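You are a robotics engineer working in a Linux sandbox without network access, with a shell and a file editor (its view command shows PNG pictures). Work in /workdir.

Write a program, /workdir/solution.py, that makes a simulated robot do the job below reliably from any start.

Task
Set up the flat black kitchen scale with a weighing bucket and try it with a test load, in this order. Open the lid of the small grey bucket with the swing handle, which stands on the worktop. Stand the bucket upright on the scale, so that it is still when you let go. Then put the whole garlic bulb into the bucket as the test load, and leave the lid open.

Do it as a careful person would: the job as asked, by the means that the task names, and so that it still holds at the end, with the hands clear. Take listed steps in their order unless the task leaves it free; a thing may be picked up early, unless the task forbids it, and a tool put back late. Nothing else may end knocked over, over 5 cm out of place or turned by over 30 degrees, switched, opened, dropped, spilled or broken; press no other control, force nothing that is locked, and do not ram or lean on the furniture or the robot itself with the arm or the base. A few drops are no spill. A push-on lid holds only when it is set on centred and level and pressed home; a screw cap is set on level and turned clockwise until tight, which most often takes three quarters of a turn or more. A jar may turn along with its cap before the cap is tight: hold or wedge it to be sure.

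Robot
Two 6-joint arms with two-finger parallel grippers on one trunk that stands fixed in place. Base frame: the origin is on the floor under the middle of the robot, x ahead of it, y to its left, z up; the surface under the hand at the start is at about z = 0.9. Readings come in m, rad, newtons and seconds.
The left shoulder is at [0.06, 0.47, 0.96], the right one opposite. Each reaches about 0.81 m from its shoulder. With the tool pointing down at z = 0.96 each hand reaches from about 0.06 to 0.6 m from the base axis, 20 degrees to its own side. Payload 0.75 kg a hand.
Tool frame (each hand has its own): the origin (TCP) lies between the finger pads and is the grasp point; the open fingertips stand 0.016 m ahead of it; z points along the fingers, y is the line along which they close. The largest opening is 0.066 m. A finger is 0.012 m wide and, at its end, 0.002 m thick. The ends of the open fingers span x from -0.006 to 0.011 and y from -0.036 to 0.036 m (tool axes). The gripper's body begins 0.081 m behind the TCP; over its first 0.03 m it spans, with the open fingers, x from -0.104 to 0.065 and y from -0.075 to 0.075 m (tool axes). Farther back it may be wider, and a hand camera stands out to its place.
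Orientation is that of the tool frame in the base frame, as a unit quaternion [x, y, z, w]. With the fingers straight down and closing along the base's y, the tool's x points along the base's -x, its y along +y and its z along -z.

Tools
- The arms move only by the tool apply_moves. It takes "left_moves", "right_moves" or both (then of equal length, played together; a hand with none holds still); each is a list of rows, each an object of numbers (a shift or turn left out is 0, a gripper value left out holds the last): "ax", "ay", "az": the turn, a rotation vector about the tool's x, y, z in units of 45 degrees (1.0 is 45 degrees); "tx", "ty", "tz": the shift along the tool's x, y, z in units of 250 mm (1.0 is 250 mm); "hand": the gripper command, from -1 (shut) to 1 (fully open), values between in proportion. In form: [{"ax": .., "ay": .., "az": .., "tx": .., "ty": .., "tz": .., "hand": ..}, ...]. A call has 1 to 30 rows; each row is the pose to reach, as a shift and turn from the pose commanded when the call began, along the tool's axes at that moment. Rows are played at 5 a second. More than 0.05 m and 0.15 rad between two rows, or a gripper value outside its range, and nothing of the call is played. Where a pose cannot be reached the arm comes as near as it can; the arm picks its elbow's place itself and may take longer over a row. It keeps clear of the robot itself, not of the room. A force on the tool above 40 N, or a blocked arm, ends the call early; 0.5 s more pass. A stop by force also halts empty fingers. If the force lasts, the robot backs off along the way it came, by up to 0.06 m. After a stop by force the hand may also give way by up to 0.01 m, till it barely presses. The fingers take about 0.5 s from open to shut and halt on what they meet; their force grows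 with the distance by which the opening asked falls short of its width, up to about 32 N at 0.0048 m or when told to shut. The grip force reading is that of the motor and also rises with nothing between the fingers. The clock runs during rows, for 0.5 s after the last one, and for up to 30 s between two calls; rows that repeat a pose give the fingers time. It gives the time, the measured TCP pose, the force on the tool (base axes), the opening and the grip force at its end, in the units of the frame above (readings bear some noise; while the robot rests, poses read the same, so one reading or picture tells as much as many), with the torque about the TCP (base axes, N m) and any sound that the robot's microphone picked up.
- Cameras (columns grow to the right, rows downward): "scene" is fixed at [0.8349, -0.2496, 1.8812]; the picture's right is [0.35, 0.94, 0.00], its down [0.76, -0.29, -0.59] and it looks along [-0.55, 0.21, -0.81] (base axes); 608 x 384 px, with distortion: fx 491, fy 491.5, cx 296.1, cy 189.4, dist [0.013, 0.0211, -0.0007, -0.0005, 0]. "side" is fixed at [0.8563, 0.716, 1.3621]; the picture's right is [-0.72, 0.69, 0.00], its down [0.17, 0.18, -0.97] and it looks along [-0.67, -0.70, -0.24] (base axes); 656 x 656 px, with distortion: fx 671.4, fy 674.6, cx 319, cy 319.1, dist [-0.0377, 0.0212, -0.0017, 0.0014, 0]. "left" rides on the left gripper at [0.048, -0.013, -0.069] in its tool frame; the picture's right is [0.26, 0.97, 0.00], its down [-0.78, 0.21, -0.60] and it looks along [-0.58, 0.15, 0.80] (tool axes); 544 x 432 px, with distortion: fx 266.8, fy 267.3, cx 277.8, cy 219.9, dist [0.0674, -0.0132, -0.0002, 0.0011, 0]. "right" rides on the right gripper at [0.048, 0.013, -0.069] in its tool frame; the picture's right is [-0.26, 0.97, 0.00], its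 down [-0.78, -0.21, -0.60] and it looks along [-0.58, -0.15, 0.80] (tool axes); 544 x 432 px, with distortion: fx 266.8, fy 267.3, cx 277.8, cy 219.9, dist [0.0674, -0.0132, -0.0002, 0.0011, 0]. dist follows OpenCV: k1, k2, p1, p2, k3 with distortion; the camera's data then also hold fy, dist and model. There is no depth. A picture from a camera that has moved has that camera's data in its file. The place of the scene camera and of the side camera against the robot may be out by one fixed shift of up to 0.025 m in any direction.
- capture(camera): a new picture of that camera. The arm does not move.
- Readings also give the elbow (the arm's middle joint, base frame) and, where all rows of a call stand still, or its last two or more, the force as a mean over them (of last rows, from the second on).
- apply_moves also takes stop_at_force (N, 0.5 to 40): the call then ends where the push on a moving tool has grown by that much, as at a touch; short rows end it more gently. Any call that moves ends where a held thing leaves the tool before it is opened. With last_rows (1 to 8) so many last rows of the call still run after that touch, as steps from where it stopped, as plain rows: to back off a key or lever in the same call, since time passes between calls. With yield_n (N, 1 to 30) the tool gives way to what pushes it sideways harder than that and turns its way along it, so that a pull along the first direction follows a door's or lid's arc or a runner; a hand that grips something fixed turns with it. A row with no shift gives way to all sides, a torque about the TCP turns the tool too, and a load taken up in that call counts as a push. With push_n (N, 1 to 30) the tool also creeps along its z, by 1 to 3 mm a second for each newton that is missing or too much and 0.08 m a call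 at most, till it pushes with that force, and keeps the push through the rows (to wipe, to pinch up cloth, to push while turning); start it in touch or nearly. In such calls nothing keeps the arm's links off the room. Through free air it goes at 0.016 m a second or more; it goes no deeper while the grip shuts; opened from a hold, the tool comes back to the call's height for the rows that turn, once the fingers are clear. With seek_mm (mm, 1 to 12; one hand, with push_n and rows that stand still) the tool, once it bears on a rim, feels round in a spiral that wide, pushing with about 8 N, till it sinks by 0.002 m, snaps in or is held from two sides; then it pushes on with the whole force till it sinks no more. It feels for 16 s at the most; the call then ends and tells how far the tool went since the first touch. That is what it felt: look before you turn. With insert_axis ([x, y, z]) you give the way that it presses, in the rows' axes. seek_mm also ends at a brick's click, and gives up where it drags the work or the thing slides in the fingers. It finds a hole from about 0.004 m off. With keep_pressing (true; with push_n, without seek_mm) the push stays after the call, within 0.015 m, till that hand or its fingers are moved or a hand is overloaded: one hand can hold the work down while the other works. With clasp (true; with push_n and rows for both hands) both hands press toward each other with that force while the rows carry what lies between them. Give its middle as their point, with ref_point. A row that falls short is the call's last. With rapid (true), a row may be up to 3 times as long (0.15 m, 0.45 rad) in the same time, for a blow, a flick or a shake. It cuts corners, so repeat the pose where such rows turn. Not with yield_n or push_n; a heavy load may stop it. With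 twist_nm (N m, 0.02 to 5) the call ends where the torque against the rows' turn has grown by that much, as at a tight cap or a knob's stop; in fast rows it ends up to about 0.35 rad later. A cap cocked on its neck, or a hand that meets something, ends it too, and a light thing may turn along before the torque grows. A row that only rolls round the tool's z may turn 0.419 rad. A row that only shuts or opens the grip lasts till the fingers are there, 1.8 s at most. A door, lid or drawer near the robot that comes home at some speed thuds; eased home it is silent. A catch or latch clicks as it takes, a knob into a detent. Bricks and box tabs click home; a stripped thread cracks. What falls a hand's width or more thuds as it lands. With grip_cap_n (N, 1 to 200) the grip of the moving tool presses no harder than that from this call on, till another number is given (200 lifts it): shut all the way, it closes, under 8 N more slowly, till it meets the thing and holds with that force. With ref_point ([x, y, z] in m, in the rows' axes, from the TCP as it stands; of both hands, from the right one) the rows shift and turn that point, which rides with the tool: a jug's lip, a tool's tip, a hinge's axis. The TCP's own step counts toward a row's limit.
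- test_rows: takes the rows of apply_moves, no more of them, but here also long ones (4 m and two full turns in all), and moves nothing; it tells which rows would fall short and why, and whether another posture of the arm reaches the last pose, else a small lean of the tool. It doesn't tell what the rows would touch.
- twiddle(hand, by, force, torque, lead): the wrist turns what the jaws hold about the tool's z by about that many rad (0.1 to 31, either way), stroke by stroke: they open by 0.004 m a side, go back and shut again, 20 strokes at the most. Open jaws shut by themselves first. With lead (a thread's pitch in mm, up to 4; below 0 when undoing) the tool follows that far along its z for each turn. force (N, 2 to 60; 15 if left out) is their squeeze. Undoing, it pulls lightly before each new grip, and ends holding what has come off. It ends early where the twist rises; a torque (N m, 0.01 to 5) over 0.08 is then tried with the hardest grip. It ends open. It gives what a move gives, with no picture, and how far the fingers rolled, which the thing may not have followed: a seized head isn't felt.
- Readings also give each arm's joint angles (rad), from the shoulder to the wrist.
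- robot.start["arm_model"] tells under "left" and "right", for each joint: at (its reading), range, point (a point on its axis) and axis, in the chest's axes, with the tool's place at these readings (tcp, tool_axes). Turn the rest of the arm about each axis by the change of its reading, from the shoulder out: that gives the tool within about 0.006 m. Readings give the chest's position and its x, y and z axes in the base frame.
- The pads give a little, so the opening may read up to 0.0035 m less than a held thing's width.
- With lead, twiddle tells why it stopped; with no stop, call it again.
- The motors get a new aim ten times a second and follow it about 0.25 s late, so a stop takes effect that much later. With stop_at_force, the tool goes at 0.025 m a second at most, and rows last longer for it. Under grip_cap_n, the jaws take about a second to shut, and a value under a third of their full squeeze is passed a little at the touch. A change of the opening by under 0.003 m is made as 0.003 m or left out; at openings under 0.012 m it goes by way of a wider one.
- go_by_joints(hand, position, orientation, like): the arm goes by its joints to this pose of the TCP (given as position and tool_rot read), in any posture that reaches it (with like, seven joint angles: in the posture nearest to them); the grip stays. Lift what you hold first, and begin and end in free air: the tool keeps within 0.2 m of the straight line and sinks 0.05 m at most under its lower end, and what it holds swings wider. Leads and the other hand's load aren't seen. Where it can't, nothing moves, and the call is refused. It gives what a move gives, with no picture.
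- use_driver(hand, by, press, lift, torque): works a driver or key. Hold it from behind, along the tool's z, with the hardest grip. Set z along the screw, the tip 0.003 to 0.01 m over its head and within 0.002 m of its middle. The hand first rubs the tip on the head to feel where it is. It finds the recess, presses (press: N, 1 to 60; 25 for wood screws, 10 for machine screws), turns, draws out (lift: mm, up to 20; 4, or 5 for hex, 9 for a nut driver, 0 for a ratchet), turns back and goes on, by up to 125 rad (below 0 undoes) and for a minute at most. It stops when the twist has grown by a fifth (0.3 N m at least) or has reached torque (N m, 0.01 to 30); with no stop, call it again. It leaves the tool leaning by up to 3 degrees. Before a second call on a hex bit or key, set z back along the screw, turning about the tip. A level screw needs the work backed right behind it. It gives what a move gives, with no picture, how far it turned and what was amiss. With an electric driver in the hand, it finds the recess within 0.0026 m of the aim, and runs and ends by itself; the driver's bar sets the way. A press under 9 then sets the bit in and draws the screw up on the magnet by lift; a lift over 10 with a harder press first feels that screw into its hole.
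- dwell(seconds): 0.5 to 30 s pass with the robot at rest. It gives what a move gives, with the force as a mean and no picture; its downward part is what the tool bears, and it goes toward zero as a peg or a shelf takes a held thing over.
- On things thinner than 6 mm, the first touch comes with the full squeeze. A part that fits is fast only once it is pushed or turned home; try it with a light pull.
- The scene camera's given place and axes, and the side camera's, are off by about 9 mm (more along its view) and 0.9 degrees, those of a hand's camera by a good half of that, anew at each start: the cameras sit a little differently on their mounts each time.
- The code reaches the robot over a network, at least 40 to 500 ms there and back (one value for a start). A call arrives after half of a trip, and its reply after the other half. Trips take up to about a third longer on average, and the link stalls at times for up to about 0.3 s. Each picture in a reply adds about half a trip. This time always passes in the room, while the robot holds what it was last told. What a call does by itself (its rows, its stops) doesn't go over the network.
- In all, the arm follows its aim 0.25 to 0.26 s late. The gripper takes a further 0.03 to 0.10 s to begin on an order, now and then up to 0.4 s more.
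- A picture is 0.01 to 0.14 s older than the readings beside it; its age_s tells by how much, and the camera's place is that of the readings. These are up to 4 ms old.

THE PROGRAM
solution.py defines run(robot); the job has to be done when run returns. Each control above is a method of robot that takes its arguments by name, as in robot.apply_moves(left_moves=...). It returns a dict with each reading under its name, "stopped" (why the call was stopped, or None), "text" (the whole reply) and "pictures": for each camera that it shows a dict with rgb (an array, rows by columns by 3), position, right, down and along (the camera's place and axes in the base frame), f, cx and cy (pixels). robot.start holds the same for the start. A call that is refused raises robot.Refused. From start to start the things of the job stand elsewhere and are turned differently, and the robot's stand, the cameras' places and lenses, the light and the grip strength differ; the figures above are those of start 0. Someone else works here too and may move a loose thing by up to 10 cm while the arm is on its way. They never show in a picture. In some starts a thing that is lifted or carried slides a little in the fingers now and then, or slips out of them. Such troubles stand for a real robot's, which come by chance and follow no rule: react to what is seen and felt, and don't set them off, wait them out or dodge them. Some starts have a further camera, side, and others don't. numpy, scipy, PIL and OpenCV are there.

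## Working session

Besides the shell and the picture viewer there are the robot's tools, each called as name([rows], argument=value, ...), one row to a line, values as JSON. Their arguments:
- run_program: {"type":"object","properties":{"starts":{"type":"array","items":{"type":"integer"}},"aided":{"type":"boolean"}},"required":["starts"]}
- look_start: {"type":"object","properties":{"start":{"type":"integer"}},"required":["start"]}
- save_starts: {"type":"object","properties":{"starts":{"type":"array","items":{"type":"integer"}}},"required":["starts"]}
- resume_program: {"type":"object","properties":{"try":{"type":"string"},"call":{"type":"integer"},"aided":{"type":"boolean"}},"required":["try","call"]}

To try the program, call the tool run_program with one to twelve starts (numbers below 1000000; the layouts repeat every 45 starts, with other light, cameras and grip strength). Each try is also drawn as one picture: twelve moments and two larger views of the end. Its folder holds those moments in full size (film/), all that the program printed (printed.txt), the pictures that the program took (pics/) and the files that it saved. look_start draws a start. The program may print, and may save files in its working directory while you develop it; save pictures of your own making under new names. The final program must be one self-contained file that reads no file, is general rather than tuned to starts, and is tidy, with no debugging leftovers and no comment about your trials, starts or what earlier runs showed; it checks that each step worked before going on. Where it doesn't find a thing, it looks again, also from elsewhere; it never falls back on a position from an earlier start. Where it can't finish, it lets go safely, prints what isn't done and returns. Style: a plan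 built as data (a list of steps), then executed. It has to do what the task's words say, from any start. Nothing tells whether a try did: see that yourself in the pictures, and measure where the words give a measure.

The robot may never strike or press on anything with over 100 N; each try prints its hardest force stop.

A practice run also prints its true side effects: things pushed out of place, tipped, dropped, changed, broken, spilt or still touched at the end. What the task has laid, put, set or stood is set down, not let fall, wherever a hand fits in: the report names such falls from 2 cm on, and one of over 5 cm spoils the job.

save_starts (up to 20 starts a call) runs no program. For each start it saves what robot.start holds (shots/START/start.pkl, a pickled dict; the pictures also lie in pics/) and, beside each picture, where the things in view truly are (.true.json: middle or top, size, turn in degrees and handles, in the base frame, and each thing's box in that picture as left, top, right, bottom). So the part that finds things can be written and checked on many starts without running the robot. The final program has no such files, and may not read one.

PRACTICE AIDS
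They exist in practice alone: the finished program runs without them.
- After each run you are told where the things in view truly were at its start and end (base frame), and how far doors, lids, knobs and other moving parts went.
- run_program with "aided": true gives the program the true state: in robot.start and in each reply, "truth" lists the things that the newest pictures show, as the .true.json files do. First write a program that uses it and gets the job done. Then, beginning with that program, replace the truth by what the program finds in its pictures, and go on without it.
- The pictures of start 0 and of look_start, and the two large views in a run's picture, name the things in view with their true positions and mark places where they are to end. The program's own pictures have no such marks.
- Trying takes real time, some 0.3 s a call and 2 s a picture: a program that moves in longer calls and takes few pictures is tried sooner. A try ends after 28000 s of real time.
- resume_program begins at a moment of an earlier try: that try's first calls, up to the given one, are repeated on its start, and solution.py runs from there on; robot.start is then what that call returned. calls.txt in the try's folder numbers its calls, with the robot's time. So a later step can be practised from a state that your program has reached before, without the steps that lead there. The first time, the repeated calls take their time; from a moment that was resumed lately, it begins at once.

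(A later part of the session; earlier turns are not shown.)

```bash
cd /workdir && cat src/h_job.py
```

```text
# ---------------------------------------------------------------- choosing how

YAWS = np.arange(0, 360, 15) * DEG
CARRY_HEIGHT = 0.025


class Planner:
    """Picks arms, holds and places for the things as the scene now has them."""

    def __init__(self, scene):
        self.scene, self.bucket, self.scale = scene, scene.bucket, scene.scale
        self.arms = list(scene.rig.arms.values())

    def way_to(self, moves):
        W = self.bucket.pose
        return choose(self.arms, W @ moves.paths, moves.costs, moves.width, self.scene.surroundings(),
                      bucket_boxes(W, *self.bucket.state))

    def way_to_grasp(self, W):
        obstacles = self.scene.surroundings(garlic=False) + bucket_boxes(W, *self.bucket.state)
        return choose(self.arms, shift(*self.scene.garlic) @ GRASPS.paths, GRASPS.costs, OPEN, obstacles)

    def way_to_drop(self, W, arm):
        rim = carry(W, ring(0.078, 0.065, 0.036, RIM - 0.005, 2))
        rim = balls_at(np.linspace(rim, np.roll(rim, 1, 0), 8), 0.006)
        obstacles = self.scene.room() + bucket_boxes(W, RAISED, self.bucket.state[1])[1:] + [Balls(rim)]
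        return choose([arm], W @ DROPS.paths, DROPS.costs, OPEN, obstacles)

    def free_places(self):
        """Poses for the bucket on the free stretch between the scale and the trays."""
        spots = self.scene.site + grid(((-0.13, -0.265), (0.07, -0.165)), 0.033)
        feet = balls_at(np.c_[spots, np.full(len(spots), WORKTOP)][:, None], FOOT_RADIUS)
        gaps = clearance(feet, self.scene.low_things())
        spots = spots[gaps >= min(0.025, gaps.max())]
        return standing(spots[:, :1], spots[:, 1:], YAWS, WORKTOP).reshape(-1, 4, 4)

    def pan_places(self):
        """Poses for the bucket on the scale, and for each how hard it is to put the garlic in."""
        places, costs = standing(*self.scale.pose[:2, 3], YAWS, WORKTOP + PAN), np.zeros((len(YAWS), 1))
        for i, place in enumerate([] if self.scene.garlic is None else places):
            grasp = self.way_to_grasp(place)
            drop = grasp and self.way_to_drop(place, grasp.arm)
            costs[i] = -0.3 * (grasp.merit + drop.merit) if drop else 1.0
        return places, costs - costs.min()

    def carry_reach(self, places):
        """For each place of the bucket, how well one hand can take it from there to the scale."""
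        (pan, costs), merits = self.pan_places(), []
        starts, ends = slice(len(places)), slice(len(places), None)
        for _, q, spare in postures(self.arms, np.concatenate([places, pan])[:, None, None] @ LID_PINCHES.paths):
            far = np.abs(q[starts, None, :, -1] - q[ends, :, -1]).max(-1) > 2
            merits.append((np.minimum(spare[starts, None], spare[ends]) - far - costs - LID_PINCHES.costs).max((1, 2)))
        return np.max(merits, 0)

    def way_to_slide(self, moves, places, costs, lift=0.0):
        """The best way to take the bucket by one of some holds to one of some places, and that place."""
        W, hold = self.bucket.pose, moves.paths[:, -1]
        start = np.broadcast_to(W @ moves.paths, (len(places), *moves.paths.shape))
        paths = np.concatenate([start, (shift(0, 0, lift) @ slides(W, places))[:, None] @ hold[:, None],
                                places[:, None, None] @ moves.paths[:, 1:2]], 2)
        way = choose(self.arms, paths.reshape(-1, *paths.shape[2:]), (costs + moves.costs).ravel(), moves.width,
                     self.scene.surroundings(), bucket_boxes(W, *self.bucket.state)[:2 if lift else 3], slice(3))
        if way is None:
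            return None, None
        return way._replace(index=way.index % len(hold)), places[way.index // len(hold)]

    def way_to_carry(self):
        return self.way_to_slide(LID_PINCHES, *self.pan_places(), CARRY_HEIGHT)

    def way_to_drag(self, moves, openings):
        """A drag to where the moves still needed to open the lid, and then the carry, are within reach."""
        places = self.free_places()
        merits = self.carry_reach(places)
        if openings:
            merits = np.min([reach(self.arms, move, places) for move in openings], 0) + 0.15 * np.maximum(merits, 0)
        costs = 3 * (AMPLE - merits)[:, None] + drag_costs(self.bucket.pose, places, moves.paths[:, -1])
        return self.way_to_slide(moves, places, costs)


# ---------------------------------------------------------------- the job

class Job:
    def __init__(self, robot):
        self.rig = Rig(robot)
        self.scene = Scene(self.rig)
        self.planner = Planner(self.scene)
        self.bucket, self.scale, self.arms = self.scene.bucket, self.scene.scale, self.planner.arms
        self.states = [self.bucket.state]
        self.calibrated = self.loaded = self.checked = False
        self.drags = 0

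    # -- what is done

    def located(self):
        return self.calibrated and None not in (self.bucket.key, self.scale.key)

    def lid_raised(self):
        return self.bucket.state[0] == RAISED

    def lid_free(self):
        return self.bucket.state[0] != SHUT

    def handle_ready(self):
        return self.lid_free() or self.bucket.state[1] == FRONT

    def openings(self):
        """The moves that the lid still needs."""
        steps = (SWINGS, self.handle_ready), (PRIES, self.lid_free), (LIFTS, self.lid_raised)
        return [moves for moves, done in steps if not done()]

    def tab_in_reach(self):
        least = -0.1 if self.drags > 1 or self.handle_ready() else ENOUGH
        return all(way and way.merit > least for way in map(self.planner.way_to, self.openings()))

    def lid_in_reach(self):
        if self.on_scale():
            return True
        way = self.planner.way_to_carry()[0]
        return way is not None and way.merit > (0.05, 0.0, -0.2)[min(self.drags, 2)]

    def on_scale(self):
        off = carry(inv(self.scale.pose), self.bucket.pose[:3, 3]) - [0, 0, PAN]
        return norm(off[:2]) < 0.02 and abs(off[2]) < 0.008 and lean(self.bucket.pose) < 4 * DEG

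    # -- looking

    def locate(self):
        scene = self.scene
        if scene.site is None:
            shots = next(scene.overviews())
            for thing in self.scale, self.bucket:
                next(scene.spot(thing, shots, [thing.state]), None)
            if self.scale.pose is not None:
                scene.site = self.scale.pose[:2, 3]
        if self.bucket.key is None:
            scene.find(self.bucket, self.states)
        if not self.calibrated:
            for arm in self.arms[::-1]:
                scene.calibrate(arm)
        if self.scale.key is None:
            scene.find(self.scale, [None])
        if not self.calibrated:
            scene.site = self.scale.pose[:2, 3]
            for camera in self.rig.fixed:
                shot = self.rig.shoot(camera)
                for thing in self.bucket, self.scale:
                    scene.watch(thing, shot)
            self.calibrated = True
            scene.find_garlic()

    def look_again(self, arm):
        """Sees where and in what state a move has left the bucket."""
        self.scene.face(arm, self.bucket.centre)
        self.scene.confirm(self.bucket, arm, self.states)
        self.states = [self.bucket.state]

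    def upset(self, lids=None, handles=None):
        """Notes that the next move may shift the bucket, and in what states it may leave it."""
        lid, handle = self.bucket.state
        self.states = list(product(lids or [lid], handles or [handle]))
        self.scene.expect(self.bucket, self.bucket.pose)

    def approach(self, moves, way):
        """Takes a hand to a way's second pose, looking at the bucket first. Gives the arm and the poses."""
        if way is None:
            raise Trouble("no arm reaches there")
        arm, planned = way.arm, self.bucket.pose
        self.scene.park(self.rig.other(arm))
        arm.swing(way.q[0], self.scene.obstacles(arm), grip=OPEN)
        looked_about = not self.scene.confirm(self.bucket, arm)
        if apart(planned, self.bucket.pose) > 0.025:
            raise Trouble("the bucket has been moved")
        if looked_about:
            arm.swing(way.q[0], self.scene.obstacles(arm), grip=OPEN)
        if moves is LIFTS:
            self.check_catch(arm)
        path = self.bucket.pose @ moves.paths[way.index]
        arm.grip(moves.width)
        arm.engaged = moves.width
        arm.glide(path[1], pace=0.02)
        arm.settle(path[1])
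        return arm, path

    def check_catch(self, arm):
        sprung = self.scene.slit_shows(self.rig.shoot(arm.hand))
        self.bucket.state = AJAR if sprung else SHUT, self.bucket.state[1]
        if not sprung:
            raise Trouble("the lid's catch still holds")

    # -- the lid

    def drag_bucket(self):
        moves = HANDLE_PINCHES[self.bucket.state[1]]
        way, place = self.planner.way_to_drag(moves, self.openings())
        arm, path = self.approach(moves, way)
        _, leave, hold = moves.paths[way.index]
        self.drags += 1
        arm.glide(path[2], pace=0.01)
        arm.pinch(200, 0.005, 0.02, "handle")
        try:
            arm.glide(*slides(self.bucket.pose, place[None])[0] @ hold, pace=0.012, rest=1)
        finally:
            self.scene.expect(self.bucket, arm.pose @ inv(hold), ROUGHLY)
        arm.grip(moves.width)
        arm.glide(place @ leave, pace=0.015)
        self.look_again(arm)

    def swing_handle(self):
        arm, path = self.approach(SWINGS, self.planner.way_to(SWINGS))
        self.upset(handles=(BACK, FRONT))
        arm.glide(path[2], pace=0.012)
        arm.glide(*path[3:], pace=0.012)
        self.bucket.state = SHUT, FRONT
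        self.look_again(arm)

    def pry_lid(self):
        arm, path = self.approach(PRIES, self.planner.way_to(PRIES))
        arm.glide(path[2], pace=0.01)
        arm.settle(path[2])
        self.upset(lids=(SHUT, AJAR))
        arm.glide(path[3], pace=0.008)
        for width in (0.017, 0.02, 0.023, 0.026):
            arm.glide(backed(path[3], 0, max(0, width - 0.018) / 2), grip=width, rest=2, grip_cap_n=200)
        arm.grip(PRIES.width)
        arm.glide(path[2], path[1], pace=0.01)
        arm.glide(path[0], grip=OPEN, rest=1)
        if self.scene.confirm(self.bucket, arm, self.states):
            self.check_catch(arm)

    def raise_lid(self):
        arm, path = self.approach(LIFTS, self.planner.way_to(LIFTS))
        self.upset(lids=(SHUT, AJAR, RAISED))
        arm.glide(*path[2:-2], pace=0.008, rest=1)
        arm.glide(*path[-2:], pace=0.015)
        self.bucket.state, self.drags = self.states[-1], 0
        self.look_again(arm)

    # -- the bucket onto the scale

    def carry_bucket(self):
        way, place = self.planner.way_to_carry()
        arm, path = self.approach(LID_PINCHES, way)
        scene, watcher, start = self.scene, self.rig.other(arm), self.bucket.pose
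        scene.face(watcher, carry(place, [0, 0, 0.12]), 0.36, [Balls(arm.balls(way.q, OPEN))])
        if not self.scale_under(place):
            raise Trouble("the scale is not where it was")
        arm.glide(path[2], pace=0.012)
        arm.pinch(200, 0.006, 0.02, "lid")
        self.hold, unloaded = LID_PINCHES.paths[way.index, 2], arm.trim
        try:
            self.hover(arm, place)
            if not self.scale_under(place):
                if self.scale.key is None:
                    raise Trouble("the scale is not where it was")
                place = standing(*self.scale.pose[:2, 3], heading(place[:3, 0]), WORKTOP + PAN)
                self.hover(arm, place)
            self.set_down(arm, place, unloaded)
        except Trouble:
            if arm.width > 0.006:
                self.hover(arm, start)
                self.set_down(arm, start, unloaded)
            raise
        finally:
            scene.expect(self.bucket, arm.pose @ inv(self.hold), ROUGHLY)
        arm.grip(0.022)
        arm.grip(LID_PINCHES.width)
        arm.glide(backed(place @ self.hold, 0.1), pace=0.015, rest=1)
        scene.confirm(self.bucket, watcher)

    def scale_under(self, place):
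        """Whether the middle of the scale's pan is still at a place."""
        return self.scene.glance(self.scale) and norm((self.scale.pose - place)[:2, 3]) < 0.008

    def hover(self, arm, place):
        """Lifts the held bucket, and takes it to over a place."""
        W, z = arm.pose @ inv(self.hold), WORKTOP + PAN + CARRY_HEIGHT
        lifted, over = (standing(*T[:2, 3], heading(T[:3, 0]), z) for T in (W, place))
        arm.glide(lifted @ self.hold, pace=0.008)
        arm.settle(lifted @ self.hold, 0.003)
        arm.glide(*slides(lifted, over[None])[0] @ self.hold, pace=0.012, rest=2)
        self.see_hold(arm)

    def set_down(self, arm, place, unloaded):
        """Lowers the held bucket till it stands, and takes off the lead that made up for its weight."""
        arm.glide(backed(place @ self.hold, 0, 0.012), pace=0.006)
        arm.settle(backed(place @ self.hold, 0, 0.012), 0.002)
        self.see_hold(arm)
        arm.glide(place @ self.hold, pace=0.005)
        arm.trim = unloaded
        arm.glide(backed(place @ self.hold, 0, -0.003), pace=0.005, rest=3)

    def see_hold(self, arm):
        """Sees with the other hand how the bucket hangs in the fingers."""
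        shot, hold = self.rig.shoot(self.rig.other(arm).hand), self.hold
        mean, cov = self.rig.survey.guess(shot, arm.pose, [0.005] * 3 + [0.07] * 3)
        into = np.block([[hold[:3, :3], np.cross(hold[:3, 3], hold[:3, :3].T).T], [np.zeros((3, 3)), hold[:3, :3]]])
        self.bucket.pose = arm.pose @ inv(hold)
        fit = search(self.scene.view(shot, self.bucket.centre), self.bucket.shapes[self.bucket.state],
                     (mean @ inv(hold), into @ cov @ into.T))
        if fit.count > 60 and fit.quality > GOOD_FIT:
            self.bucket.pose = self.rig.survey.eye(shot) @ fit.T
            self.hold = inv(self.bucket.pose) @ arm.pose

    # -- the garlic

    def load_garlic(self):
        scene = self.scene
        if scene.garlic is None:
            scene.find_garlic()
        grasp, planned = self.planner.way_to_grasp(self.bucket.pose), scene.garlic
        drop = grasp and self.planner.way_to_drop(self.bucket.pose, grasp.arm)
        if not drop:
            raise Trouble("no arm reaches both the garlic and the bucket")
        arm = grasp.arm
        scene.park(self.rig.other(arm))
        arm.swing(grasp.q[0], scene.obstacles(arm), grip=OPEN)
        for _ in range(2):
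            if not scene.watch_garlic(self.rig.shoot(arm.hand), planned, 0.04):
                scene.garlic = None
                raise Trouble("the garlic is not where it was")
            path, arm.engaged = shift(*scene.garlic) @ GRASPS.paths[grasp.index], OPEN
            arm.glide(path[1], pace=0.02)
            arm.settle(path[1])
        scene.garlic = None
        arm.glide(path[2], pace=0.008)
        arm.pinch(12, 0.035, 0.063, "garlic")
        arm.load = BULB_RADIUS + 0.006
        try:
            self.take_garlic_over(arm, path[3], drop)
        except Trouble:
            if arm.width > 0.035:
                arm.swing(grasp.q[3], scene.obstacles(arm), pace=0.025)
                arm.glide(path[2], pace=0.008, rest=1)
            raise
        finally:
            arm.load, arm.engaged = 0.0, OPEN
        arm.grip(OPEN)
        self.loaded = True
        arm.glide(*self.bucket.pose @ DROPS.paths[drop.index, 1::-1], pace=0.01)

    def take_garlic_over(self, arm, lifted, drop):
        arm.glide(lifted, pace=0.015)
        arm.swing(drop.q[0], self.scene.obstacles(arm), pace=0.025)
        path = self.bucket.pose @ DROPS.paths[drop.index]
        arm.glide(path[1], pace=0.01)
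        arm.settle(path[1], 0.002)
        arm.glide(path[2], pace=0.008, rest=1)
        if arm.width < 0.035:
            raise Trouble("the garlic has slipped from the fingers")

    def check_result(self):
        scene, way = self.scene, self.planner.way_to(PEEKS)
        arm = way.arm if way else scene.nearest_arm(self.bucket.centre)
        scene.park(self.rig.other(arm))
        if way:
            arm.swing(way.q[0], scene.obstacles(arm), grip=OPEN)
            self.rig.shoot(arm.hand)
        self.upset(lids=(SHUT, RAISED))
        self.look_again(arm)
        scene.park(arm)
        self.checked = self.lid_raised() and self.on_scale()

    def let_go(self):
        for arm in self.arms:
            with suppress(Trouble):
                arm.withdraw()


Step = namedtuple("Step", "what done do tries")
PLAN = [
    Step("find the things", Job.located, Job.locate, 10),
    Step("turn the lid's tab toward a hand", Job.tab_in_reach, Job.drag_bucket, 6),
    Step("swing the handle under the tab", Job.handle_ready, Job.swing_handle, 5),
    Step("spring the lid's catch", Job.lid_free, Job.pry_lid, 7),
    Step("open the lid", Job.lid_raised, Job.raise_lid, 6),
    Step("turn the lid toward a hand that reaches the scale", Job.lid_in_reach, Job.drag_bucket, 6),
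    Step("stand the bucket on the scale", Job.on_scale, Job.carry_bucket, 8),
    Step("put the garlic into the bucket", lambda job: job.loaded, Job.load_garlic, 7),
    Step("check the result and clear the hands", lambda job: job.checked, Job.check_result, 4),
]


def run(robot):
    job, tries = Job(robot), Counter()
    while True:
        step = next((step for step in PLAN if not step.done(job)), None)
        if step is None or tries[step] == step.tries:
            break
        tries[step] += 1
        print(step.what)
        try:
            step.do(job)
        except Trouble as trouble:
            print("  " + str(trouble))
            job.let_go()
    if step:
        for arm in job.arms:
            with suppress(Trouble):
                job.scene.park(arm)
        print("Not done: " + "; ".join(step.what for step in PLAN[PLAN.index(step):]))
```

```bash
cd /workdir && cat src/e_rig.py
```

```text
# ---------------------------------------------------------------- room for the arms

FINGER_BALLS = np.array([[0.003, 0.001, 0.011, 0.006], [0.002, 0.004, 0, 0.009], [0.001, 0.008, -0.016, 0.013],
                         [0, 0.013, -0.04, 0.021], [0, 0.015, -0.065, 0.025]])
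BODY_BALLS = np.array([[0, y, -0.1, 0.028] for y in (-0.055, -0.02, 0.02, 0.055)] + [
    [-0.075, 0, -0.105, 0.036], [-0.04, 0, -0.12, 0.03], [0.045, 0, -0.088, 0.025],
    [0, 0, -0.145, 0.048], [0, 0, -0.2, 0.048]])
FINGERS = 2 * len(FINGER_BALLS)


def balls_at(centres, radius):
    return np.concatenate([centres, np.broadcast_to(radius, centres.shape[:-1])[..., None]], -1)


def arm_balls(hand, q, width):
    """Balls (x, y, z, radius) that fill an arm: fingers, the gripper's body, forearm, upper arm."""
    elbow, wrist, T = links(hand, q)
    finger = FINGER_BALLS + [0, width / 2, 0, 0]
    grip = np.vstack([finger, finger * [1, -1, 1, 1], BODY_BALLS])
    bones = [np.linspace(wrist, elbow, 7, axis=-2)[..., 1:, :], np.linspace(elbow, SHOULDER[hand], 7, axis=-2)[..., 1:4, :]]
    return np.concatenate([balls_at(carry(T, grip[:, :3]), grip[:, 3]), *(balls_at(b, 0.042) for b in bones)], -2)


def outside(a, b):
    return np.hypot(np.maximum(a, 0), np.maximum(b, 0)) + np.minimum(np.maximum(a, b), 0)


class Box:
    """A box in the frame T, its upright edges rounded by corner."""

    def __init__(self, low, high, T=np.eye(4), corner=0.0):
        self.low, self.high, self.into, self.corner = np.array(low), np.array(high), inv(T), corner

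    def gap(self, balls):
        P = carry(self.into, balls[..., :3])
        x, y, z = np.moveaxis(np.maximum(self.low - P, P - self.high) + [self.corner, self.corner, 0], -1, 0)
        return (outside(outside(x, y) - self.corner, z) - balls[..., 3]).min(-1)


class Balls:
    def __init__(self, balls):
        self.balls = balls.reshape(-1, 4)

    def gap(self, balls):
        gaps = (cdist(balls[..., :3].reshape(-1, 3), self.balls[:, :3]) - self.balls[:, 3]).min(1)
        return (gaps.reshape(balls.shape[:-1]) - balls[..., 3]).min(-1)


def clearance(balls, obstacles):
    return np.min([np.ones(balls.shape[:-2])] + [thing.gap(balls) for thing in obstacles], 0)


def between(a, b, gap):
    """Even steps from a (left out) to b."""
    return np.linspace(a, b, int(np.abs(b - a).max() / gap) + 2)[1:]


def line(A, B):
    """Poses along the straight way from A (left out) to B."""
    turn = twist(inv(A) @ B)
    n = int(max(norm(turn[:3]) / 0.005, norm(turn[3:]) / 0.03)) + 1
    return [blend(A, B, (k + 1) / n) for k in range(n)]


# ---------------------------------------------------------------- moving and looking

class Trouble(Exception):
    """A step can't go on as planned."""


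class Arm:
    """Moves one arm by true poses. It keeps track of the commanded pose, and leads the command by
    what the joints will trail through friction and weight. load: the radius of what it carries;
    engaged: while the hand is at a thing, the opening with which to leave it."""

    def __init__(self, rig, hand):
        self.rig, self.hand = rig, hand
        self.way, self.trim = np.zeros(6), np.zeros(6)
        self.home = self.goal = self.q
        self.aim, self.load, self.engaged = self.read, 0.0, None

    def reading(self, name):
        return self.rig.readings[self.hand + "_" + name]

    @property
    def read(self):
        return frame(Rotation.from_quat(self.reading("tool_rot")).as_matrix(), self.reading("position"))

    @property
    def q(self):
        rough = np.delete(self.reading("joint angles"), 2)
        fine = inverse(self.hand, self.read, rough[4])
        return fine if np.abs(fine - rough).max() < 0.05 else rough

    @property
    def pose(self):
        return self.rig.survey.true_tool(self.hand, self.q, self.read)

    @property
    def width(self):
        return self.reading("width")

    @property
    def parked(self):
        return np.abs(self.goal - self.home).max() < 0.1

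    def balls(self, q=None, width=None):
        """The arm's balls at some joint readings, the last one for what it holds."""
        q = (self.q if q is None else q) + self.rig.survey.x[self.hand][:6]
        balls = arm_balls(self.hand, q, self.width if width is None else width)
        held = balls_at(forward(self.hand, q)[..., None, :3, 3], self.load)
        return np.concatenate([balls, held], -2) if self.load else balls

    def joints(self, T, bent=None):
        return self.rig.survey.joints_for(self.hand, T, self.goal[4] if bent is None else bent)

    def command(self, q):
        elbow, wrist, T = links(self.hand, q)
        out = rz(SENSE[self.hand] * q[0])[:, 0]
        weight = (8.8 * elbow + 9.3 * wrist + 8.8 * carry(T, [0, 0, -0.125]) - 26.9 * SHOULDER[self.hand]) @ out
        lead = self.way * [0.002, 0.007 + 0.001 * abs(weight), 0.005, 0.004, 0.004, 0.004]
        return forward(self.hand, q + lead + self.trim - [0, 0.0023 * weight, 0, 0, 0, 0])

    def play(self, path, pace=0.04, rest=0, grip=None, **options):
        """Runs through joint readings, by up to pace metres a row."""
        poses = [self.aim]
        for q in path:
            self.way, self.goal = np.clip(self.way + (q - self.goal) / 0.004, -1, 1), q
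            poses += line(poses[-1], self.command(q))
        rows = [self.aim]
        for T, after in zip(poses[1:], poses[2:]):
            ahead = twist(inv(rows[-1]) @ after)
            if norm(ahead[:3]) > pace or norm(ahead[3:]) > 3 * pace:
                rows.append(T)
        rows = rows[1:] + [poses[-1]] * (1 + rest)
        for first in range(0, len(rows), 30):
            part = rows[first:first + 30]
            self.send([twist(inv(self.aim) @ T) for T in part], grip, **options)
            self.aim = part[-1]

    def send(self, twists, grip=None, **options):
        rows = [dict(zip(("tx", "ty", "tz", "ax", "ay", "az"), map(float, t / ([0.25] * 3 + [np.pi / 4] * 3))))
                for t in twists]
        if grip is not None:
            rows = [dict(row, hand=2 * grip / OPEN - 1) for row in rows]
        self.rig.readings = self.rig.robot.apply_moves(**{self.hand + "_moves": rows}, **options)
        if self.rig.readings["stopped"]:
            self.resume()
            raise Trouble("the " + self.hand + " arm was stopped: " + str(self.rig.readings["stopped"]))

    def resume(self):
        """Takes up the commanded pose anew after the robot itself has changed it."""
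        self.goal, self.way = self.q, np.zeros(6)
        self.aim = self.command(self.goal)

    def grip(self, width, **options):
        self.send([np.zeros(6)] * 3, width, **options)

    def pinch(self, force, least, most, what):
        self.grip(0, grip_cap_n=force)
        if not least < self.width < most:
            raise Trouble("the fingers missed the " + what)

    def withdraw(self):
        """Lets go of what the hand is at, and goes straight back from it."""
        if self.engaged is not None:
            self.grip(self.engaged, grip_cap_n=200)
            self.engaged = None
            self.send([twist(inv(self.aim) @ backed(self.aim, by, by / 5)) for by in np.linspace(0.01, 0.07, 7)])
            self.resume()

    def glide(self, *poses, **options):
        """Straight from pose to pose."""
        here = self.rig.survey.true_tool(self.hand, self.goal, forward(self.hand, self.goal))
        path = self.joints(np.array([T for A, B in zip((here,) + poses, poses) for T in line(A, B)]))
        if slack(path).min() < -0.2 or np.abs(np.diff([self.goal, *path], axis=0)).max() > 0.6:
            raise Trouble("the " + self.hand + " arm can't follow a straight way")
        self.play(path, **options)
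        if np.abs(self.q - self.goal).max() > 0.3:
            self.resume()

    def settle(self, T, within=0.0015, tries=3):
        """Corrects what the arm rests off the pose T, in free air."""
        for _ in range(tries):
            self.trim, self.goal = self.trim + self.goal - self.q, self.q
            if norm(twist(inv(T) @ self.pose) * [1, 1, 1, 0.05, 0.05, 0.05]) < within:
                break
            self.glide(T)

    def route(self, goal, obstacles, room=0.03):
        """Joint readings that lead to goal and keep off the obstacles, or None."""
        start, rng = self.goal, np.random.default_rng(1)
        ends = [(q, clearance(self.balls(q, OPEN), obstacles) - 0.003) for q in (start, goal)]

        def through(*corners):
            path = np.vstack([between(a, b, 0.02) for a, b in zip(corners, corners[1:])])
            need = np.min([gap + 0.05 * np.abs(path[::3] - q).max(1) for q, gap in ends], 0)
            clear = clearance(self.balls(path[::3], OPEN), obstacles) > np.minimum(need, room)
            return path if clear.all() else None

        path = through(start, goal)
        for wide in np.linspace(0.1, 0.9, 300):
            if path is not None:
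                break
            raised = rng.normal(size=6) * wide * [0.6, 0.5, 0.5, 0.5, 0.7, 0.3] - [0, wide / 2, 0, 0, 0, 0]
            corners = np.clip(np.array([start, goal]) + raised, LOW + 0.15, HIGH - 0.15)
            if slack(corners).min() > 0.05:
                path = through(start, *corners, goal)
        return path

    def swing(self, goal, obstacles, **options):
        """Through free air to the joint readings goal."""
        path = self.route(goal, obstacles)
        if path is None:
            raise Trouble("the " + self.hand + " arm finds no free way")
        self.trim, self.engaged = np.zeros(6), None
        self.play(path, rest=1, **options)
        if np.abs(self.q - goal).max() > 0.3:
            self.resume()
            raise Trouble("the " + self.hand + " arm took another posture")


class Rig:
    def __init__(self, robot):
        self.robot, self.readings, self.survey = robot, robot.start, Survey()
        self.arms = {hand: Arm(self, hand) for hand in HANDS}
        self.fixed = [camera for camera in FIXED_CAMERAS if camera in robot.start["pictures"]]
        for hand, arm in self.arms.items():
            self.survey.mount[hand] = find_mount(View(self.shoot(hand).picture), hand, arm.width)

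    def other(self, arm):
        return self.arms[HANDS[arm.hand == HANDS[0]]]

    def shoot(self, camera):
        picture = self.robot.capture(camera=camera)["pictures"][camera]
        if camera in HANDS:
            arm = self.arms[camera]
            return Shot(camera, picture, arm.read, arm.q, arm.width, self.other(arm).balls())
        axes = Rotation.from_matrix(np.column_stack([picture["right"], picture["down"], picture["along"]]))
        balls = np.vstack([arm.balls() for arm in self.arms.values()])
        return Shot(camera, picture, frame(axes.as_matrix(), picture["position"]), None, None, balls)
```

```bash
cd /workdir && cat src/f_scene.py
```

```text
# ---------------------------------------------------------------- finding and following the things

WITHIN_REACH = ((0.22, -0.45), (0.82, 0.75))
GOOD_FIT = 0.48
NUDGED = [0.012, 0.012, 0.0005, 0.002, 0.002, 0.12]
ROUGHLY = [0.02, 0.02, 0.0005, 0.002, 0.002, 0.2]
LEANING = [0.012, 0.012, 0.008, 0.07, 0.07, 0.1]


class Thing:
    """shapes: its shape in each of its states; middle: the height to look at. No key: to be found."""

    def __init__(self, name, shapes, middle):
        self.name, self.shapes, self.middle = name, shapes, middle
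        self.state, self.key, self.pose = next(iter(shapes)), None, None

    @property
    def centre(self):
        return carry(self.pose, [0, 0, self.middle])


def bucket_boxes(W, lid, handle):
    """The bucket as obstacles: body, handle and lid."""
    return [Box((-0.083, -0.07, 0), (0.083, 0.07, RIM), W, 0.04),
            Box((-0.094, -0.006, 0), (0.094, 0.006, 0.104), W @ handle_frame(handle)),
            Box((-0.084, -0.071, 0.16), (0.084, 0.075, LID_TOP), W @ lid_frame(lid), 0.04)]


class Scene:
    """What is known of the things, and the looks that keep it up to date."""

    def __init__(self, rig):
        self.rig, self.survey, self.rng = rig, rig.survey, np.random.default_rng(0)
        states = product((SHUT, AJAR, RAISED), (BACK, FRONT))
        self.bucket = Thing("bucket", {state: bucket_shape(*state) for state in states}, 0.11)
        self.scale = Thing("scale", {None: SCALE}, PAN)
        self.garlic, self.site = None, None
        self.stations = {hand: [] for hand in HANDS}

    def room(self):
        """The worktop, the robot's post and, around the scale's first place, the back row, trays and tap."""
        boxes = [Box((-1, -2, 0), (2, 2, WORKTOP)), Box((-1, -0.1, 0), (-0.06, 0.1, 2))]
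        if self.site is None:
            return boxes + [Box((0.6, -2, 0), (2, 2, 2))]
        at = shift(*self.site, 0)
        return boxes + [Box((0.21, -2, 0), (2, 2, 2), at), Box((-0.2, -2, 0), (2, -0.34, WORKTOP + 0.05), at),
                        Box((0.04, 0.46, 0), (2, 2, 1.35), at)]

    def low_things(self, garlic=True):
        found = []
        if self.scale.pose is not None:
            found.append(Box((-0.127, -0.084, 0), (0.091, 0.084, PAN + 0.002), self.scale.pose))
        if garlic and self.garlic is not None:
            found.append(Balls(np.r_[self.garlic, 0.032]))
        return found

    def surroundings(self, garlic=True):
        """Obstacles but for the bucket and the arms."""
        return self.room() + self.low_things(garlic)

    def obstacles(self, arm):
        found = self.surroundings(garlic=not arm.load) + [Balls(self.rig.other(arm).balls())]
        if self.bucket.pose is not None:
            found += bucket_boxes(self.bucket.pose, *self.bucket.state)
        return found

    def park(self, arm):
        if not arm.parked:
            arm.swing(arm.home, self.obstacles(arm), grip=OPEN)

    def face(self, arm, target, far=0.3, avoid=(), anew=False):
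        """Takes a hand's camera to where it looks down on target, past the other arm and what is to be
        avoided; anew: in a posture unlike its earlier ones."""
        R = Rotation.from_quat(self.rng.normal(size=(6000, 4))).as_matrix()
        mount = self.survey.mount[arm.hand]
        ray = mount[:3, :3] @ unit([0, -0.33, 1])
        R = R[((R @ ray)[:, 2] < -0.42) & ((R @ ray)[:, 2] > -0.95)]
        ranges = far * self.rng.uniform(0.9, 1.1 + self.rng.random(len(R)) ** 4)[:, None]
        eyes = target - ranges * (R @ ray)
        q = arm.joints(frame(R, eyes - R @ mount[:3, 3]), 1)
        sight = balls_at(np.linspace(eyes, target, 6, axis=1)[:, :-1], np.linspace(0.01, 0.05, 5))
        hiding = [*avoid, Balls(self.rig.other(arm).balls())]
        if self.bucket.pose is not None and norm((target - self.bucket.centre)[:2]) > 0.08:
            hiding += bucket_boxes(self.bucket.pose, *self.bucket.state)
        obstacles = self.obstacles(arm) + list(avoid)
        low = Box((0.25, -2, 0), (2, 2, min(target[2] + far / 5, WORKTOP + LID_TOP)))
        fine = (slack(q) > 0.15) & (clearance(arm.balls(q, OPEN), obstacles + [low]) > 0.035)
        cost = 0.25 * np.abs(q - arm.goal).max(1) + 8 * ranges[:, 0] - 60 * np.minimum(clearance(sight, hiding), 0)
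        if anew and self.stations[arm.hand]:
            cost -= np.minimum(cdist(q, self.stations[arm.hand]).min(1), 2)
        for goal in q[fine][np.argsort(cost[fine])[:8]]:
            if arm.route(goal, obstacles) is not None:
                arm.swing(goal, obstacles, grip=OPEN)
                self.stations[arm.hand].append(goal)
                return self.rig.shoot(arm.hand)
        raise Trouble("the " + arm.hand + " arm finds no place to look from")

    def nearest_arm(self, target):
        return min(self.rig.arms.values(), key=lambda arm: norm(target - SHOULDER[arm.hand]))

    def view(self, shot, target=None, warmth=False):
        """The shot's picture without what the fingers, the arms and the bucket hide of target."""
        view, into = View(shot.picture, warmth), inv(self.survey.eye(shot))
        if shot.camera in HANDS:
            for finger in both_fingers(np.vstack([FINGER, FINGER_ROOT]), shot.width):
                view.cover(carry(inv(self.survey.mount[shot.camera]), finger))
        depth = np.inf if target is None else carry(into, target)[2]
        for centre, radius in zip(carry(into, shot.balls[:, :3]), shot.balls[:, 3]):
            if centre[2] < depth + 0.05:
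                view.cover_ball(centre, radius)
        if target is not None and self.bucket.key is not None and target[2] < WORKTOP + 0.05:
            for part in self.bucket.shapes[self.bucket.state].parts:
                part = carry(into @ self.bucket.pose, part)
                if part[:, 2].min() > 0.01 and norm(part, axis=1).min() < norm(carry(into, target)) + 0.1:
                    view.cover(part)
        return view

    def support(self, thing, T, sigma):
        """The pose and its uncertainty for a thing near T that rests on what is under it."""
        z = WORKTOP
        if thing is self.bucket and self.scale.pose is not None:
            beyond = np.abs(carry(inv(self.scale.pose), T[:3, 3])[:2] + [0.018, 0]) - [0.109, 0.084]
            if beyond.max() < -0.03:
                z, sigma = WORKTOP + PAN, np.maximum(sigma, [0, 0, 0.003, 0.02, 0.02, 0])
            elif beyond.max() < 0.06:
                z, sigma = WORKTOP + PAN / 2, np.maximum(sigma, LEANING)
        return standing(*T[:2, 3], heading(T[:3, 0]), z), sigma

    def expect(self, thing, T, sigma=NUDGED):
        """Starts a new estimate for a thing that has been moved to about T."""
        thing.pose, sigma = self.support(thing, T, sigma)
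        thing.key = self.survey.add_place(thing.pose, sigma)

    def watch(self, thing, shot, states=None):
        """Fits a thing near where it is held to be, in the best of some states. Tells whether it is there."""
        view, eye = self.view(shot, thing.centre), self.survey.eye(shot)
        held = self.survey.belief(shot, thing.key)
        fits = {state: search(view, thing.shapes[state], held) for state in states or [thing.state]}
        state = max(fits, key=lambda state: fits[state].score)
        fit = fits[state]
        free = search(view, thing.shapes[state], self.survey.guess(shot, *self.support(thing, thing.pose, ROUGHLY)))
        moved = free.count > 60 and free.quality > fit.quality + 0.05 and apart(free.T, fit.T) > 0.006
        if moved:
            fit = free
        if fit.count < 40 or fit.quality < GOOD_FIT:
            return False
        if moved:
            self.expect(thing, eye @ fit.T)
        self.survey.note(shot, thing.key, fit)
        thing.state = state
        thing.pose = self.survey.eye(shot) @ fit.T if shot.camera in HANDS else self.survey.place(thing.key)
        return True

    def confirm(self, thing, arm, states=None):
        """Sees a thing from where the hand is, else from two other places."""
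        for again in range(3):
            shot = self.face(arm, thing.centre, anew=again > 1) if again else self.rig.shoot(arm.hand)
            if self.watch(thing, shot, states):
                return not again
        thing.key = None
        raise Trouble("the " + thing.name + " is not where it was")

    def glance(self, thing):
        """Looks for a thing at or near its place with the cameras as they stand. Tells whether it is found."""
        cameras = [hand for hand, arm in self.rig.arms.items() if arm.engaged is None and not arm.parked]
        shots, middle = [], thing.centre[:2]
        for camera in cameras + self.rig.fixed:
            shots.append(self.rig.shoot(camera))
            if self.watch(thing, shots[-1]):
                return True
        for shot in shots:
            for _, T, _ in self.hunt(thing, shot, (middle - 0.12, middle + 0.12), [thing.state])[:1]:
                self.expect(thing, T, ROUGHLY)
                if self.watch(thing, shot):
                    return True
        thing.key = None
        return False

    def slit_shows(self, shot):
        """Whether a look at the bucket's front shows a dark slit between its rim and its lid."""
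        view, into = self.view(shot, self.bucket.centre), inv(self.survey.eye(shot)) @ self.bucket.pose
        heights = np.arange(0.148, 0.176, 0.0005)
        px = view.pixels(carry(into, block(np.linspace(-0.05, 0.05, 21), [0.069], heights))).reshape(21, -1, 2)
        tones = view.soft[view.cell(px)][view.usable(px).all(1)]
        dark = (tones < np.percentile(tones, 60, axis=1, keepdims=True) - 0.5).sum(1) * 0.0005
        print("   slit", len(dark), np.round(1000 * dark, 1))
        return len(dark) < 4 or np.median(dark) > 0.0015

    def hunt(self, thing, shot, area, states):
        """Guesses (score, pose, state) at a thing's place within an area."""
        view, eye, guesses = self.view(shot), self.survey.eye(shot), []
        for state in states:
            for T in sweep(view, eye, thing.shapes[state], area, WORKTOP):
                belief = self.survey.guess(shot, *self.support(thing, eye @ T, ROUGHLY))
                fit = Fit(view, thing.shapes[state], belief[0], belief)
                guesses.append((fit.score, eye @ fit.T, state))
        return sorted(guesses, key=lambda guess: -guess[0])

    def overviews(self):
        """Sets of shots to search in: the fixed cameras', then the hands' from place to place."""
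        yield [self.rig.shoot(camera) for camera in self.rig.fixed]
        for y in (-0.1, 0.35, 0.15, -0.3, 0.55):
            target = np.array([0.48, y, WORKTOP + 0.1])
            arm = self.nearest_arm(target)
            self.park(self.rig.other(arm))
            yield [self.face(arm, target, 0.35, anew=True), self.rig.shoot(self.rig.fixed[0])]

    def spot(self, thing, shots, states):
        """Takes the likeliest places that some shots show as a thing's place, one after the other."""
        guesses = [guess for shot in shots for guess in self.hunt(thing, shot, WITHIN_REACH, states)]
        tried = []
        for score, T, state in sorted(guesses, key=lambda guess: -guess[0]):
            if score > 0.33 and len(tried) < 2 and all(norm(T[:3, 3] - p) > 0.08 for p in tried):
                tried.append(T[:3, 3])
                thing.pose, thing.state = self.support(thing, T, ROUGHLY)[0], state
                yield

    def find(self, thing, states):
        """Finds a thing anywhere within reach, and makes sure of it from near by."""
        thing.key = None
        for shots in self.overviews():
            for _ in self.spot(thing, shots, states):
                arm, middle = self.nearest_arm(thing.centre), thing.centre[:2]
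                self.park(self.rig.other(arm))
                shot = self.face(arm, thing.centre, 0.33)
                for _, T, _ in self.hunt(thing, shot, (middle - 0.07, middle + 0.07), states)[:1]:
                    self.expect(thing, T, ROUGHLY)
                    if self.watch(thing, shot, states):
                        return
                    thing.key = None
        raise Trouble("the " + thing.name + " can't be seen")

    def calibrate(self, arm, looks=4):
        """Looks at the bucket in unlike postures, which tells how far the arm is off its readings."""
        self.park(self.rig.other(arm))
        seen, missed = [], 0
        while sum(sight[0].camera == arm.hand for sight in self.survey.sights) < looks:
            shot = self.face(arm, self.bucket.centre, anew=True)
            if self.watch(self.bucket, shot):
                seen.append((shot, self.bucket.key))
            elif missed:
                self.bucket.key = None
                raise Trouble("the bucket is not where it was")
            else:
                missed += 1
        for shot, key in seen:
            if key == self.bucket.key:
                self.survey.forget(shot, key)
                self.watch(self.bucket, shot)

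    def garlic_spots(self, shot, area, target=None):
        """Guesses (score, place) at the garlic's place within an area."""
        places = grid(area, 0.004)
        places = np.c_[places, np.full(len(places), WORKTOP + BULB_HEIGHT)]
        scores = warm_spots(self.view(shot, target, True), self.survey.eye(shot), places, BULB_RADIUS)
        guesses = []
        while len(guesses) < 3 and scores.max() > 0.1:
            guesses.append((scores.max(), places[scores.argmax()]))
            scores[norm(places - guesses[-1][1], axis=1) < 0.06] = 0
        return guesses

    def watch_garlic(self, shot, near, within):
        """Fits the garlic within some distance of a place. Tells whether it is there."""
        view, into = self.view(shot, near, True), inv(self.survey.eye(shot))
        for _, place in self.garlic_spots(shot, (near[:2] - within, near[:2] + within), near):
            belief = into @ shift(*place), spread_of(0.008, 0.008, 0.0015, 0.002, 0.002, 0.002)
            fit = Fit(view, GARLIC, belief[0], belief, (6, 4, 3, 2.5), faint=0.008)
            if fit.quality > 0.45:
                self.garlic = (inv(into) @ fit.T)[:3, 3]
                return True
        return False

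    def find_garlic(self):
        self.garlic = None
        for shots in self.overviews():
            guesses = [guess for shot in shots for guess in self.garlic_spots(shot, WITHIN_REACH)]
            for _, place in sorted(guesses, key=lambda guess: -guess[0])[:3]:
                if norm((place - self.bucket.centre)[:2]) > 0.08 and place[0] < self.site[0] + 0.25:
                    arm = self.nearest_arm(place)
                    self.park(self.rig.other(arm))
                    if self.watch_garlic(self.face(arm, place, 0.25), place, 0.12):
                        return
        raise Trouble("the garlic can't be seen")
```

```bash
cd /workdir && cat src/g_moves.py src/c_things.py
```

```text
# ---------------------------------------------------------------- the ways to do each move

class Moves:
    """Ways to do one move: for each its tool poses in the thing's frame, from the pose to look from on,
    and a cost. width: the fingers' opening on the way."""

    def __init__(self, ways, width):
        paths, costs = zip(*ways)
        self.paths, self.costs, self.width = np.array(paths), np.array(costs), width


def at_tip(point, R, side=0.0):
    """The tool frame with a fingertip at point; side: that tip's place along the tool's y."""
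    return frame(R, point - R @ [0.0036, side, 0.0155])


def handle_swings():
    """The shut fingers reach under one of the handle's arms and take it over the lid."""
    for side, skew, tilt, roll in product((-1, 1), (-15, 0, 15, 30, 42), (45, 60, 72), (0, 90, 180, 270)):
        R = tool((90 + side * (90 + skew)) * DEG, tilt * DEG, roll * DEG)
        arc = [at_tip(carry(handle_frame(a * DEG), [side * 0.076, 0, 0.086]), R) for a in np.linspace(122, -60, 12)]
        yield ([backed(arc[0], 0.11, 0.03), backed(arc[0], 0.045), *arc, backed(arc[-1], 0.05, 0.04)],
               0.003 * abs(skew - 5) + 0.003 * abs(tilt - 60))


def lid_pries():
    """The nearly shut fingers go between the tab and the handle's crossbar."""
    for skew, roll in product(range(-32, 33, 8), (-1, 1)):
        R = tool((skew - 90) * DEG, 85 * DEG, roll * 90 * DEG)
        T = at_tip([0, 0.072 + 0.004 * abs(np.sin(skew * DEG)), 0.154], R, 0.003 * np.sign(R[2, 1]))
        yield [backed(T, 0.09, 0.035), backed(T, 0.05, 0.003), backed(T, 0.022), T], 0.005 * abs(skew)


def lid_lifts():
    """The lower of the open fingers goes under the tab and takes the lid past upright."""
    for skew, roll in product(range(-45, 46, 9), (-1, 1)):
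        R = tool((skew - 90) * DEG, 80 * DEG, roll * 90 * DEG)
        tips = [[0, 0.068, 0.162], *(carry(lid_frame(a * DEG), [0, 0.067 - 0.017 * min(1, a / 90), 0.16])
                                     for a in np.linspace(6, 100, 14)), [0, -0.03, 0.295]]
        arc = [at_tip(tip, R, -OPEN / 2 * np.sign(R[2, 1])) for tip in tips]
        yield [backed(arc[0], 0.09, 0.01), backed(arc[0], 0.025), *arc, backed(arc[-1], 0.04)], 0.003 * abs(skew)


def handle_pinches(angle):
    """The fingers take the hanging handle from above and below, by an arm or by the crossbar."""
    holds = [(side * HANDLE_SIDE, 0.074, 90 + side * (90 - skew), skew) for side in (-1, 1) for skew in (-12, 10, 32)]
    holds += [(x, HANDLE_LENGTH, 90 + skew, skew) for x, skew in ((-0.03, -40), (0, -20), (0, 0), (0, 20), (0.03, 40))]
    for (x, z, azimuth, skew), tilt, roll in product(holds, (72, 80, 88), (-1, 1)):
        T = frame(tool(np.sign(angle) * azimuth * DEG, tilt * DEG, roll * 90 * DEG),
                  carry(handle_frame(angle), [x, 0, z]) + [0, 0, 0.002]) @ shift(-0.003, 0, -0.002)
        yield [backed(T, 0.1, 0.04), backed(T, 0.04), T], 0.001 * abs(skew) + 0.005 * abs(tilt - 84)


def lid_pinches():
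    """The fingers take the raised lid by its faces, over the bucket's middle, with the camera above it."""
    for slant, face in product((-22, 0, 22, 44, 60, 75, 88), (-1, 1)):
        along, normal = np.array([face * np.sin(slant * DEG), -np.cos(slant * DEG), 0]), np.array([0, 0, face])
        T = lid_frame(RAISED) @ frame(np.column_stack([np.cross(normal, along), normal, along]),
                                      [-0.013 * along[0] ** 5, 0.045 + 0.005 * along[0] ** 4, 0.1656])
        yield [backed(T, 0.12 + 0.03 * abs(along[0])), backed(T, 0.06 + 0.04 * abs(along[0])), T], 0.0008 * abs(slant)


def bulb_grasps():
    for azimuth, tilt, roll in product(range(0, 360, 20), (10, 22, 34, 46), (0, 180)):
        T = frame(tool(azimuth * DEG, tilt * DEG, roll * DEG), [0, 0, 0.003])
        yield [backed(T, 0.11), backed(T, 0.05), T, backed(T, 0, 0.08)], 0.003 * abs(tilt - 22)


def bulb_drops():
    """The fingers go as deep into the mouth as the gripper's body lets them."""
    for azimuth, tilt, roll, z in product(range(0, 360, 20), range(12, 73, 12), (0, 180), np.arange(0.12, 0.225, 0.013)):
        R, past = tool(azimuth * DEG, tilt * DEG, roll * DEG), np.interp(z, (0.16, 0.21), (1, -0.3))
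        T = frame(R, [0.018 * past * R[0, 2], 0.012 * past * R[1, 2] + 0.005, z])
        yield [backed(T, 0.03, 0.25 - z), backed(T, 0, 0.228 - z), T], 3 * (z - 0.12)


def peeks():
    """The hand's camera looks down into the open bucket."""
    for azimuth, tilt, z, short in product(range(0, 360, 20), range(25, 76, 10), (0.27, 0.3, 0.33), (0, 0.025, 0.05)):
        R = tool(azimuth * DEG, tilt * DEG, np.pi)
        eye = np.array([0, 0, z]) - short * rz(azimuth * DEG)[:, 0]
        yield [frame(R, eye - R @ [0.048, 0, -0.069])], 3 * short + 0.003 * abs(tilt - 35)


SWINGS, PRIES, LIFTS = Moves(handle_swings(), 0), Moves(lid_pries(), 0.006), Moves(lid_lifts(), OPEN)
HANDLE_PINCHES = {angle: Moves(handle_pinches(angle), 0.036) for angle in (BACK, FRONT)}
LID_PINCHES, GRASPS, DROPS = Moves(lid_pinches(), 0.044), Moves(bulb_grasps(), OPEN), Moves(bulb_drops(), OPEN)
PEEKS = Moves(peeks(), OPEN)

Way = namedtuple("Way", "merit spare arm q index")
AMPLE, ENOUGH, SCANT = 0.35, 0.14, 0.03


def postures(arms, paths):
    """For each arm and bend of its wrist: the joint readings along paths, and the least slack on each."""
    for arm, bent in product(arms, (1, -1)):
        q = arm.joints(paths, bent)
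        jumps = np.abs(np.diff(q, axis=-2)).max((-1, -2), initial=0)
        yield arm, q, np.minimum(np.minimum(slack(q).min(-1), 1.1 - jumps), AMPLE)


def reach(arms, moves, places):
    """For each of some places of the thing, the merit of the best way by the joints' slack alone."""
    paths = moves.paths[:, np.linspace(0, moves.paths.shape[1] - 1, 6).round().astype(int)]
    return np.max([(spare - moves.costs).max(-1) for _, _, spare in postures(arms, places[:, None, None] @ paths)], 0)


def choose(arms, paths, costs, width, obstacles, touched=(), touching=slice(None)):
    """The best way along one of some paths, or None. The arm keeps off the obstacles; all but its
    fingers keep off the touched ones, at the poses picked by touching."""
    best = None
    for arm, q, spare in postures(arms, paths):
        merit = spare - costs - 0.01 * np.abs(q[:, 0] - arm.goal).max(1)
        able = np.flatnonzero(spare > SCANT)
        able = able[np.argsort(-merit[able])[:1500]]
        if len(able):
            balls = arm.balls(q[able], width)
            gap = np.minimum(clearance(balls[:, :, FINGERS:], obstacles).min(1) - 0.004,
                             clearance(balls[:, :, :FINGERS], obstacles).min(1) + 0.002)
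            gap = np.minimum(gap, clearance(balls[:, touching, FINGERS:], touched).min(1))
            merit = np.where(gap > 0.004, merit[able] - 8 * np.maximum(0.02 - gap, 0), -np.inf)
            i = able[merit.argmax()]
            if merit.max() > (best.merit if best else -np.inf):
                best = Way(merit.max(), spare[i], arm, q[i], i)
    return best


def turns(A, B):
    return wrap(heading(B[:, :3, 0]) - heading(A[:3, 0]))


def slides(A, B, n=10):
    """Poses of a standing thing that slides from A to each of B."""
    t = np.linspace(0, 1, n + 1)[1:]
    yaw = heading(A[:3, 0]) + turns(A, B)[:, None] * t
    return frame(rz(yaw), A[:3, 3] + (B[:, None, :3, 3] - A[:3, 3]) * t[:, None])


def drag_costs(A, B, holds):
    """For each place B and each hold: the length of the drag, and how far the friction under the
    bucket would twist its handle in the fingers."""
    (dx, dy, _), spin = (B[:, :3, 3] - A[:3, 3]).T[..., None, None], 0.05 * turns(A, B)[:, None, None]
    x, y, _ = np.moveaxis(slides(A, B)[..., :3, :3] @ holds[:, :3, 3].T, 2, 0)
    length = np.hypot(np.hypot(dx, dy), spin)
    return (0.5 * length + 40 * np.maximum(np.abs(0.05 * spin - x * dy + y * dx) - 0.06 * length, 0)).mean(1)

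# ---------------------------------------------------------------- the things

WORKTOP = 0.9


def ring(a, b, r, z, n=6):
    """Corners of a level rectangle of half sides a and b, rounded by r."""
    t = np.linspace(0, np.pi / 2, n)
    return np.vstack([np.c_[sx * (a - r) + r * np.cos(t + k * np.pi / 2), sy * (b - r) + r * np.sin(t + k * np.pi / 2),
                            np.full(n, z)] for k, (sx, sy) in enumerate([(1, 1), (-1, 1), (-1, -1), (1, -1)])])


def block(xs, ys, zs):
    return np.array([[x, y, z] for x in xs for y in ys for z in zs], float)


# The bucket's frame: origin under its middle, x along the lid's hinge, y toward the lid's tab.
RIM, LID_TOP, HINGE, PIVOT = 0.158, 0.1714, np.array([0, -0.07, 0.159]), np.array([0, 0, 0.13])
FOOT_RADIUS, HANDLE_SIDE, HANDLE_LENGTH = 0.07, 0.092, 0.1023
SHUT, AJAR, RAISED = 0.0, 2.6 * DEG, 108 * DEG
BACK, FRONT = 94 * DEG, -94 * DEG


def lid_frame(angle):
    return frame(rx(angle), HINGE) @ shift(*-HINGE)


def handle_frame(angle):
    """z runs from the pivot to the crossbar; the angle counts from upright toward the hinge."""
    return frame(rx(angle), PIVOT)


def bucket_shape(lid, handle):
    """Parts: wall, rim, lid, tab, the handle's two arms and crossbar and, with the lid up, the mouth."""
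    wall = np.vstack([ring(0.0644, 0.0514, 0.0336, 0.001), ring(0.0761, 0.0634, 0.0341, 0.1488)])
    rim = np.vstack([ring(0.083, 0.07, 0.0404, z) for z in (0.1488, RIM)])
    slab = np.vstack([ring(0.0841 - d, 0.0711 - d, 0.04 - d, z) for d, z in (
        (0.0041, 0.1598), (0.0012, 0.161), (0, 0.1639), (0, 0.1673), (0.0012, 0.1702), (0.0041, LID_TOP))])
    tab = np.vstack([block((-0.0336, 0.0336), (0.068, 0.0759), (0.1607, 0.1677)),
                     block((-0.0336, 0.0336), (0.0779,), (0.1627, 0.1657))])
    strips = [block((s * 0.0902, s * 0.094), (-0.0061, 0.0061), (-0.0047, 0.09)) for s in (-1, 1)]
    strips.append(block((-0.08, 0.08), (-0.0061, 0.0061), (0.1004, 0.1042)))
    parts = [wall, rim] + [carry(lid_frame(lid), p) for p in (slab, tab)]
    parts += [carry(handle_frame(handle), p) for p in strips]
    top = np.vstack([ring(0.06, 0.048, 0.03, LID_TOP, 2), ring(0.03, 0.02, 0.01, LID_TOP, 1)])
    faces = np.vstack([carry(lid_frame(lid), top), ring(0.067, 0.054, 0.034, 0.035, 3),
                       ring(0.071, 0.058, 0.034, 0.08, 3)])
    sign, shortest = [0, 0, 0, 0, 1, 1, 1, 0], [0, 0, 0, 0, 0.02, 0.02, 0.02, 0]
    if lid > 25 * DEG:
        parts.append(np.vstack([ring(0.074, 0.061, 0.032, RIM + z) for z in (0, 0.0002)]))
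    return Shape(parts, sign[:len(parts)], shortest[:len(parts)], faces)



# The scale's frame: origin under the middle of its pan, x away from the display.
PAN = 0.018
SCALE = Shape([np.vstack([ring(0.109, 0.084, 0.0185, z) for z in (0.0105, PAN)]) - [0.018, 0, 0],
               np.vstack([ring(0.097, 0.072, 0.015, z) for z in (0.002, 0.0105)]) - [0.018, 0, 0],
               block((-0.1165, -0.092), (-0.03, 0.03), (PAN, PAN + 0.0002))],
              sign=[1, 1, -1], faces=block((-0.07, -0.03, 0.01, 0.05), (-0.06, -0.02, 0.02, 0.06), (PAN,)))

# The garlic's frame: origin in the middle of the bulb.
BULB_RADIUS, BULB_HEIGHT = 0.026, 0.02
GARLIC = Shape([np.vstack([ring(r, r, r, z - BULB_HEIGHT, 7) for r, z in (
    (0.012, 0.001), (0.021, 0.005), (0.026, 0.012), (0.027, 0.018), (0.024, 0.025), (0.016, 0.032), (0.007, 0.038))])],
    sign=-1)
```

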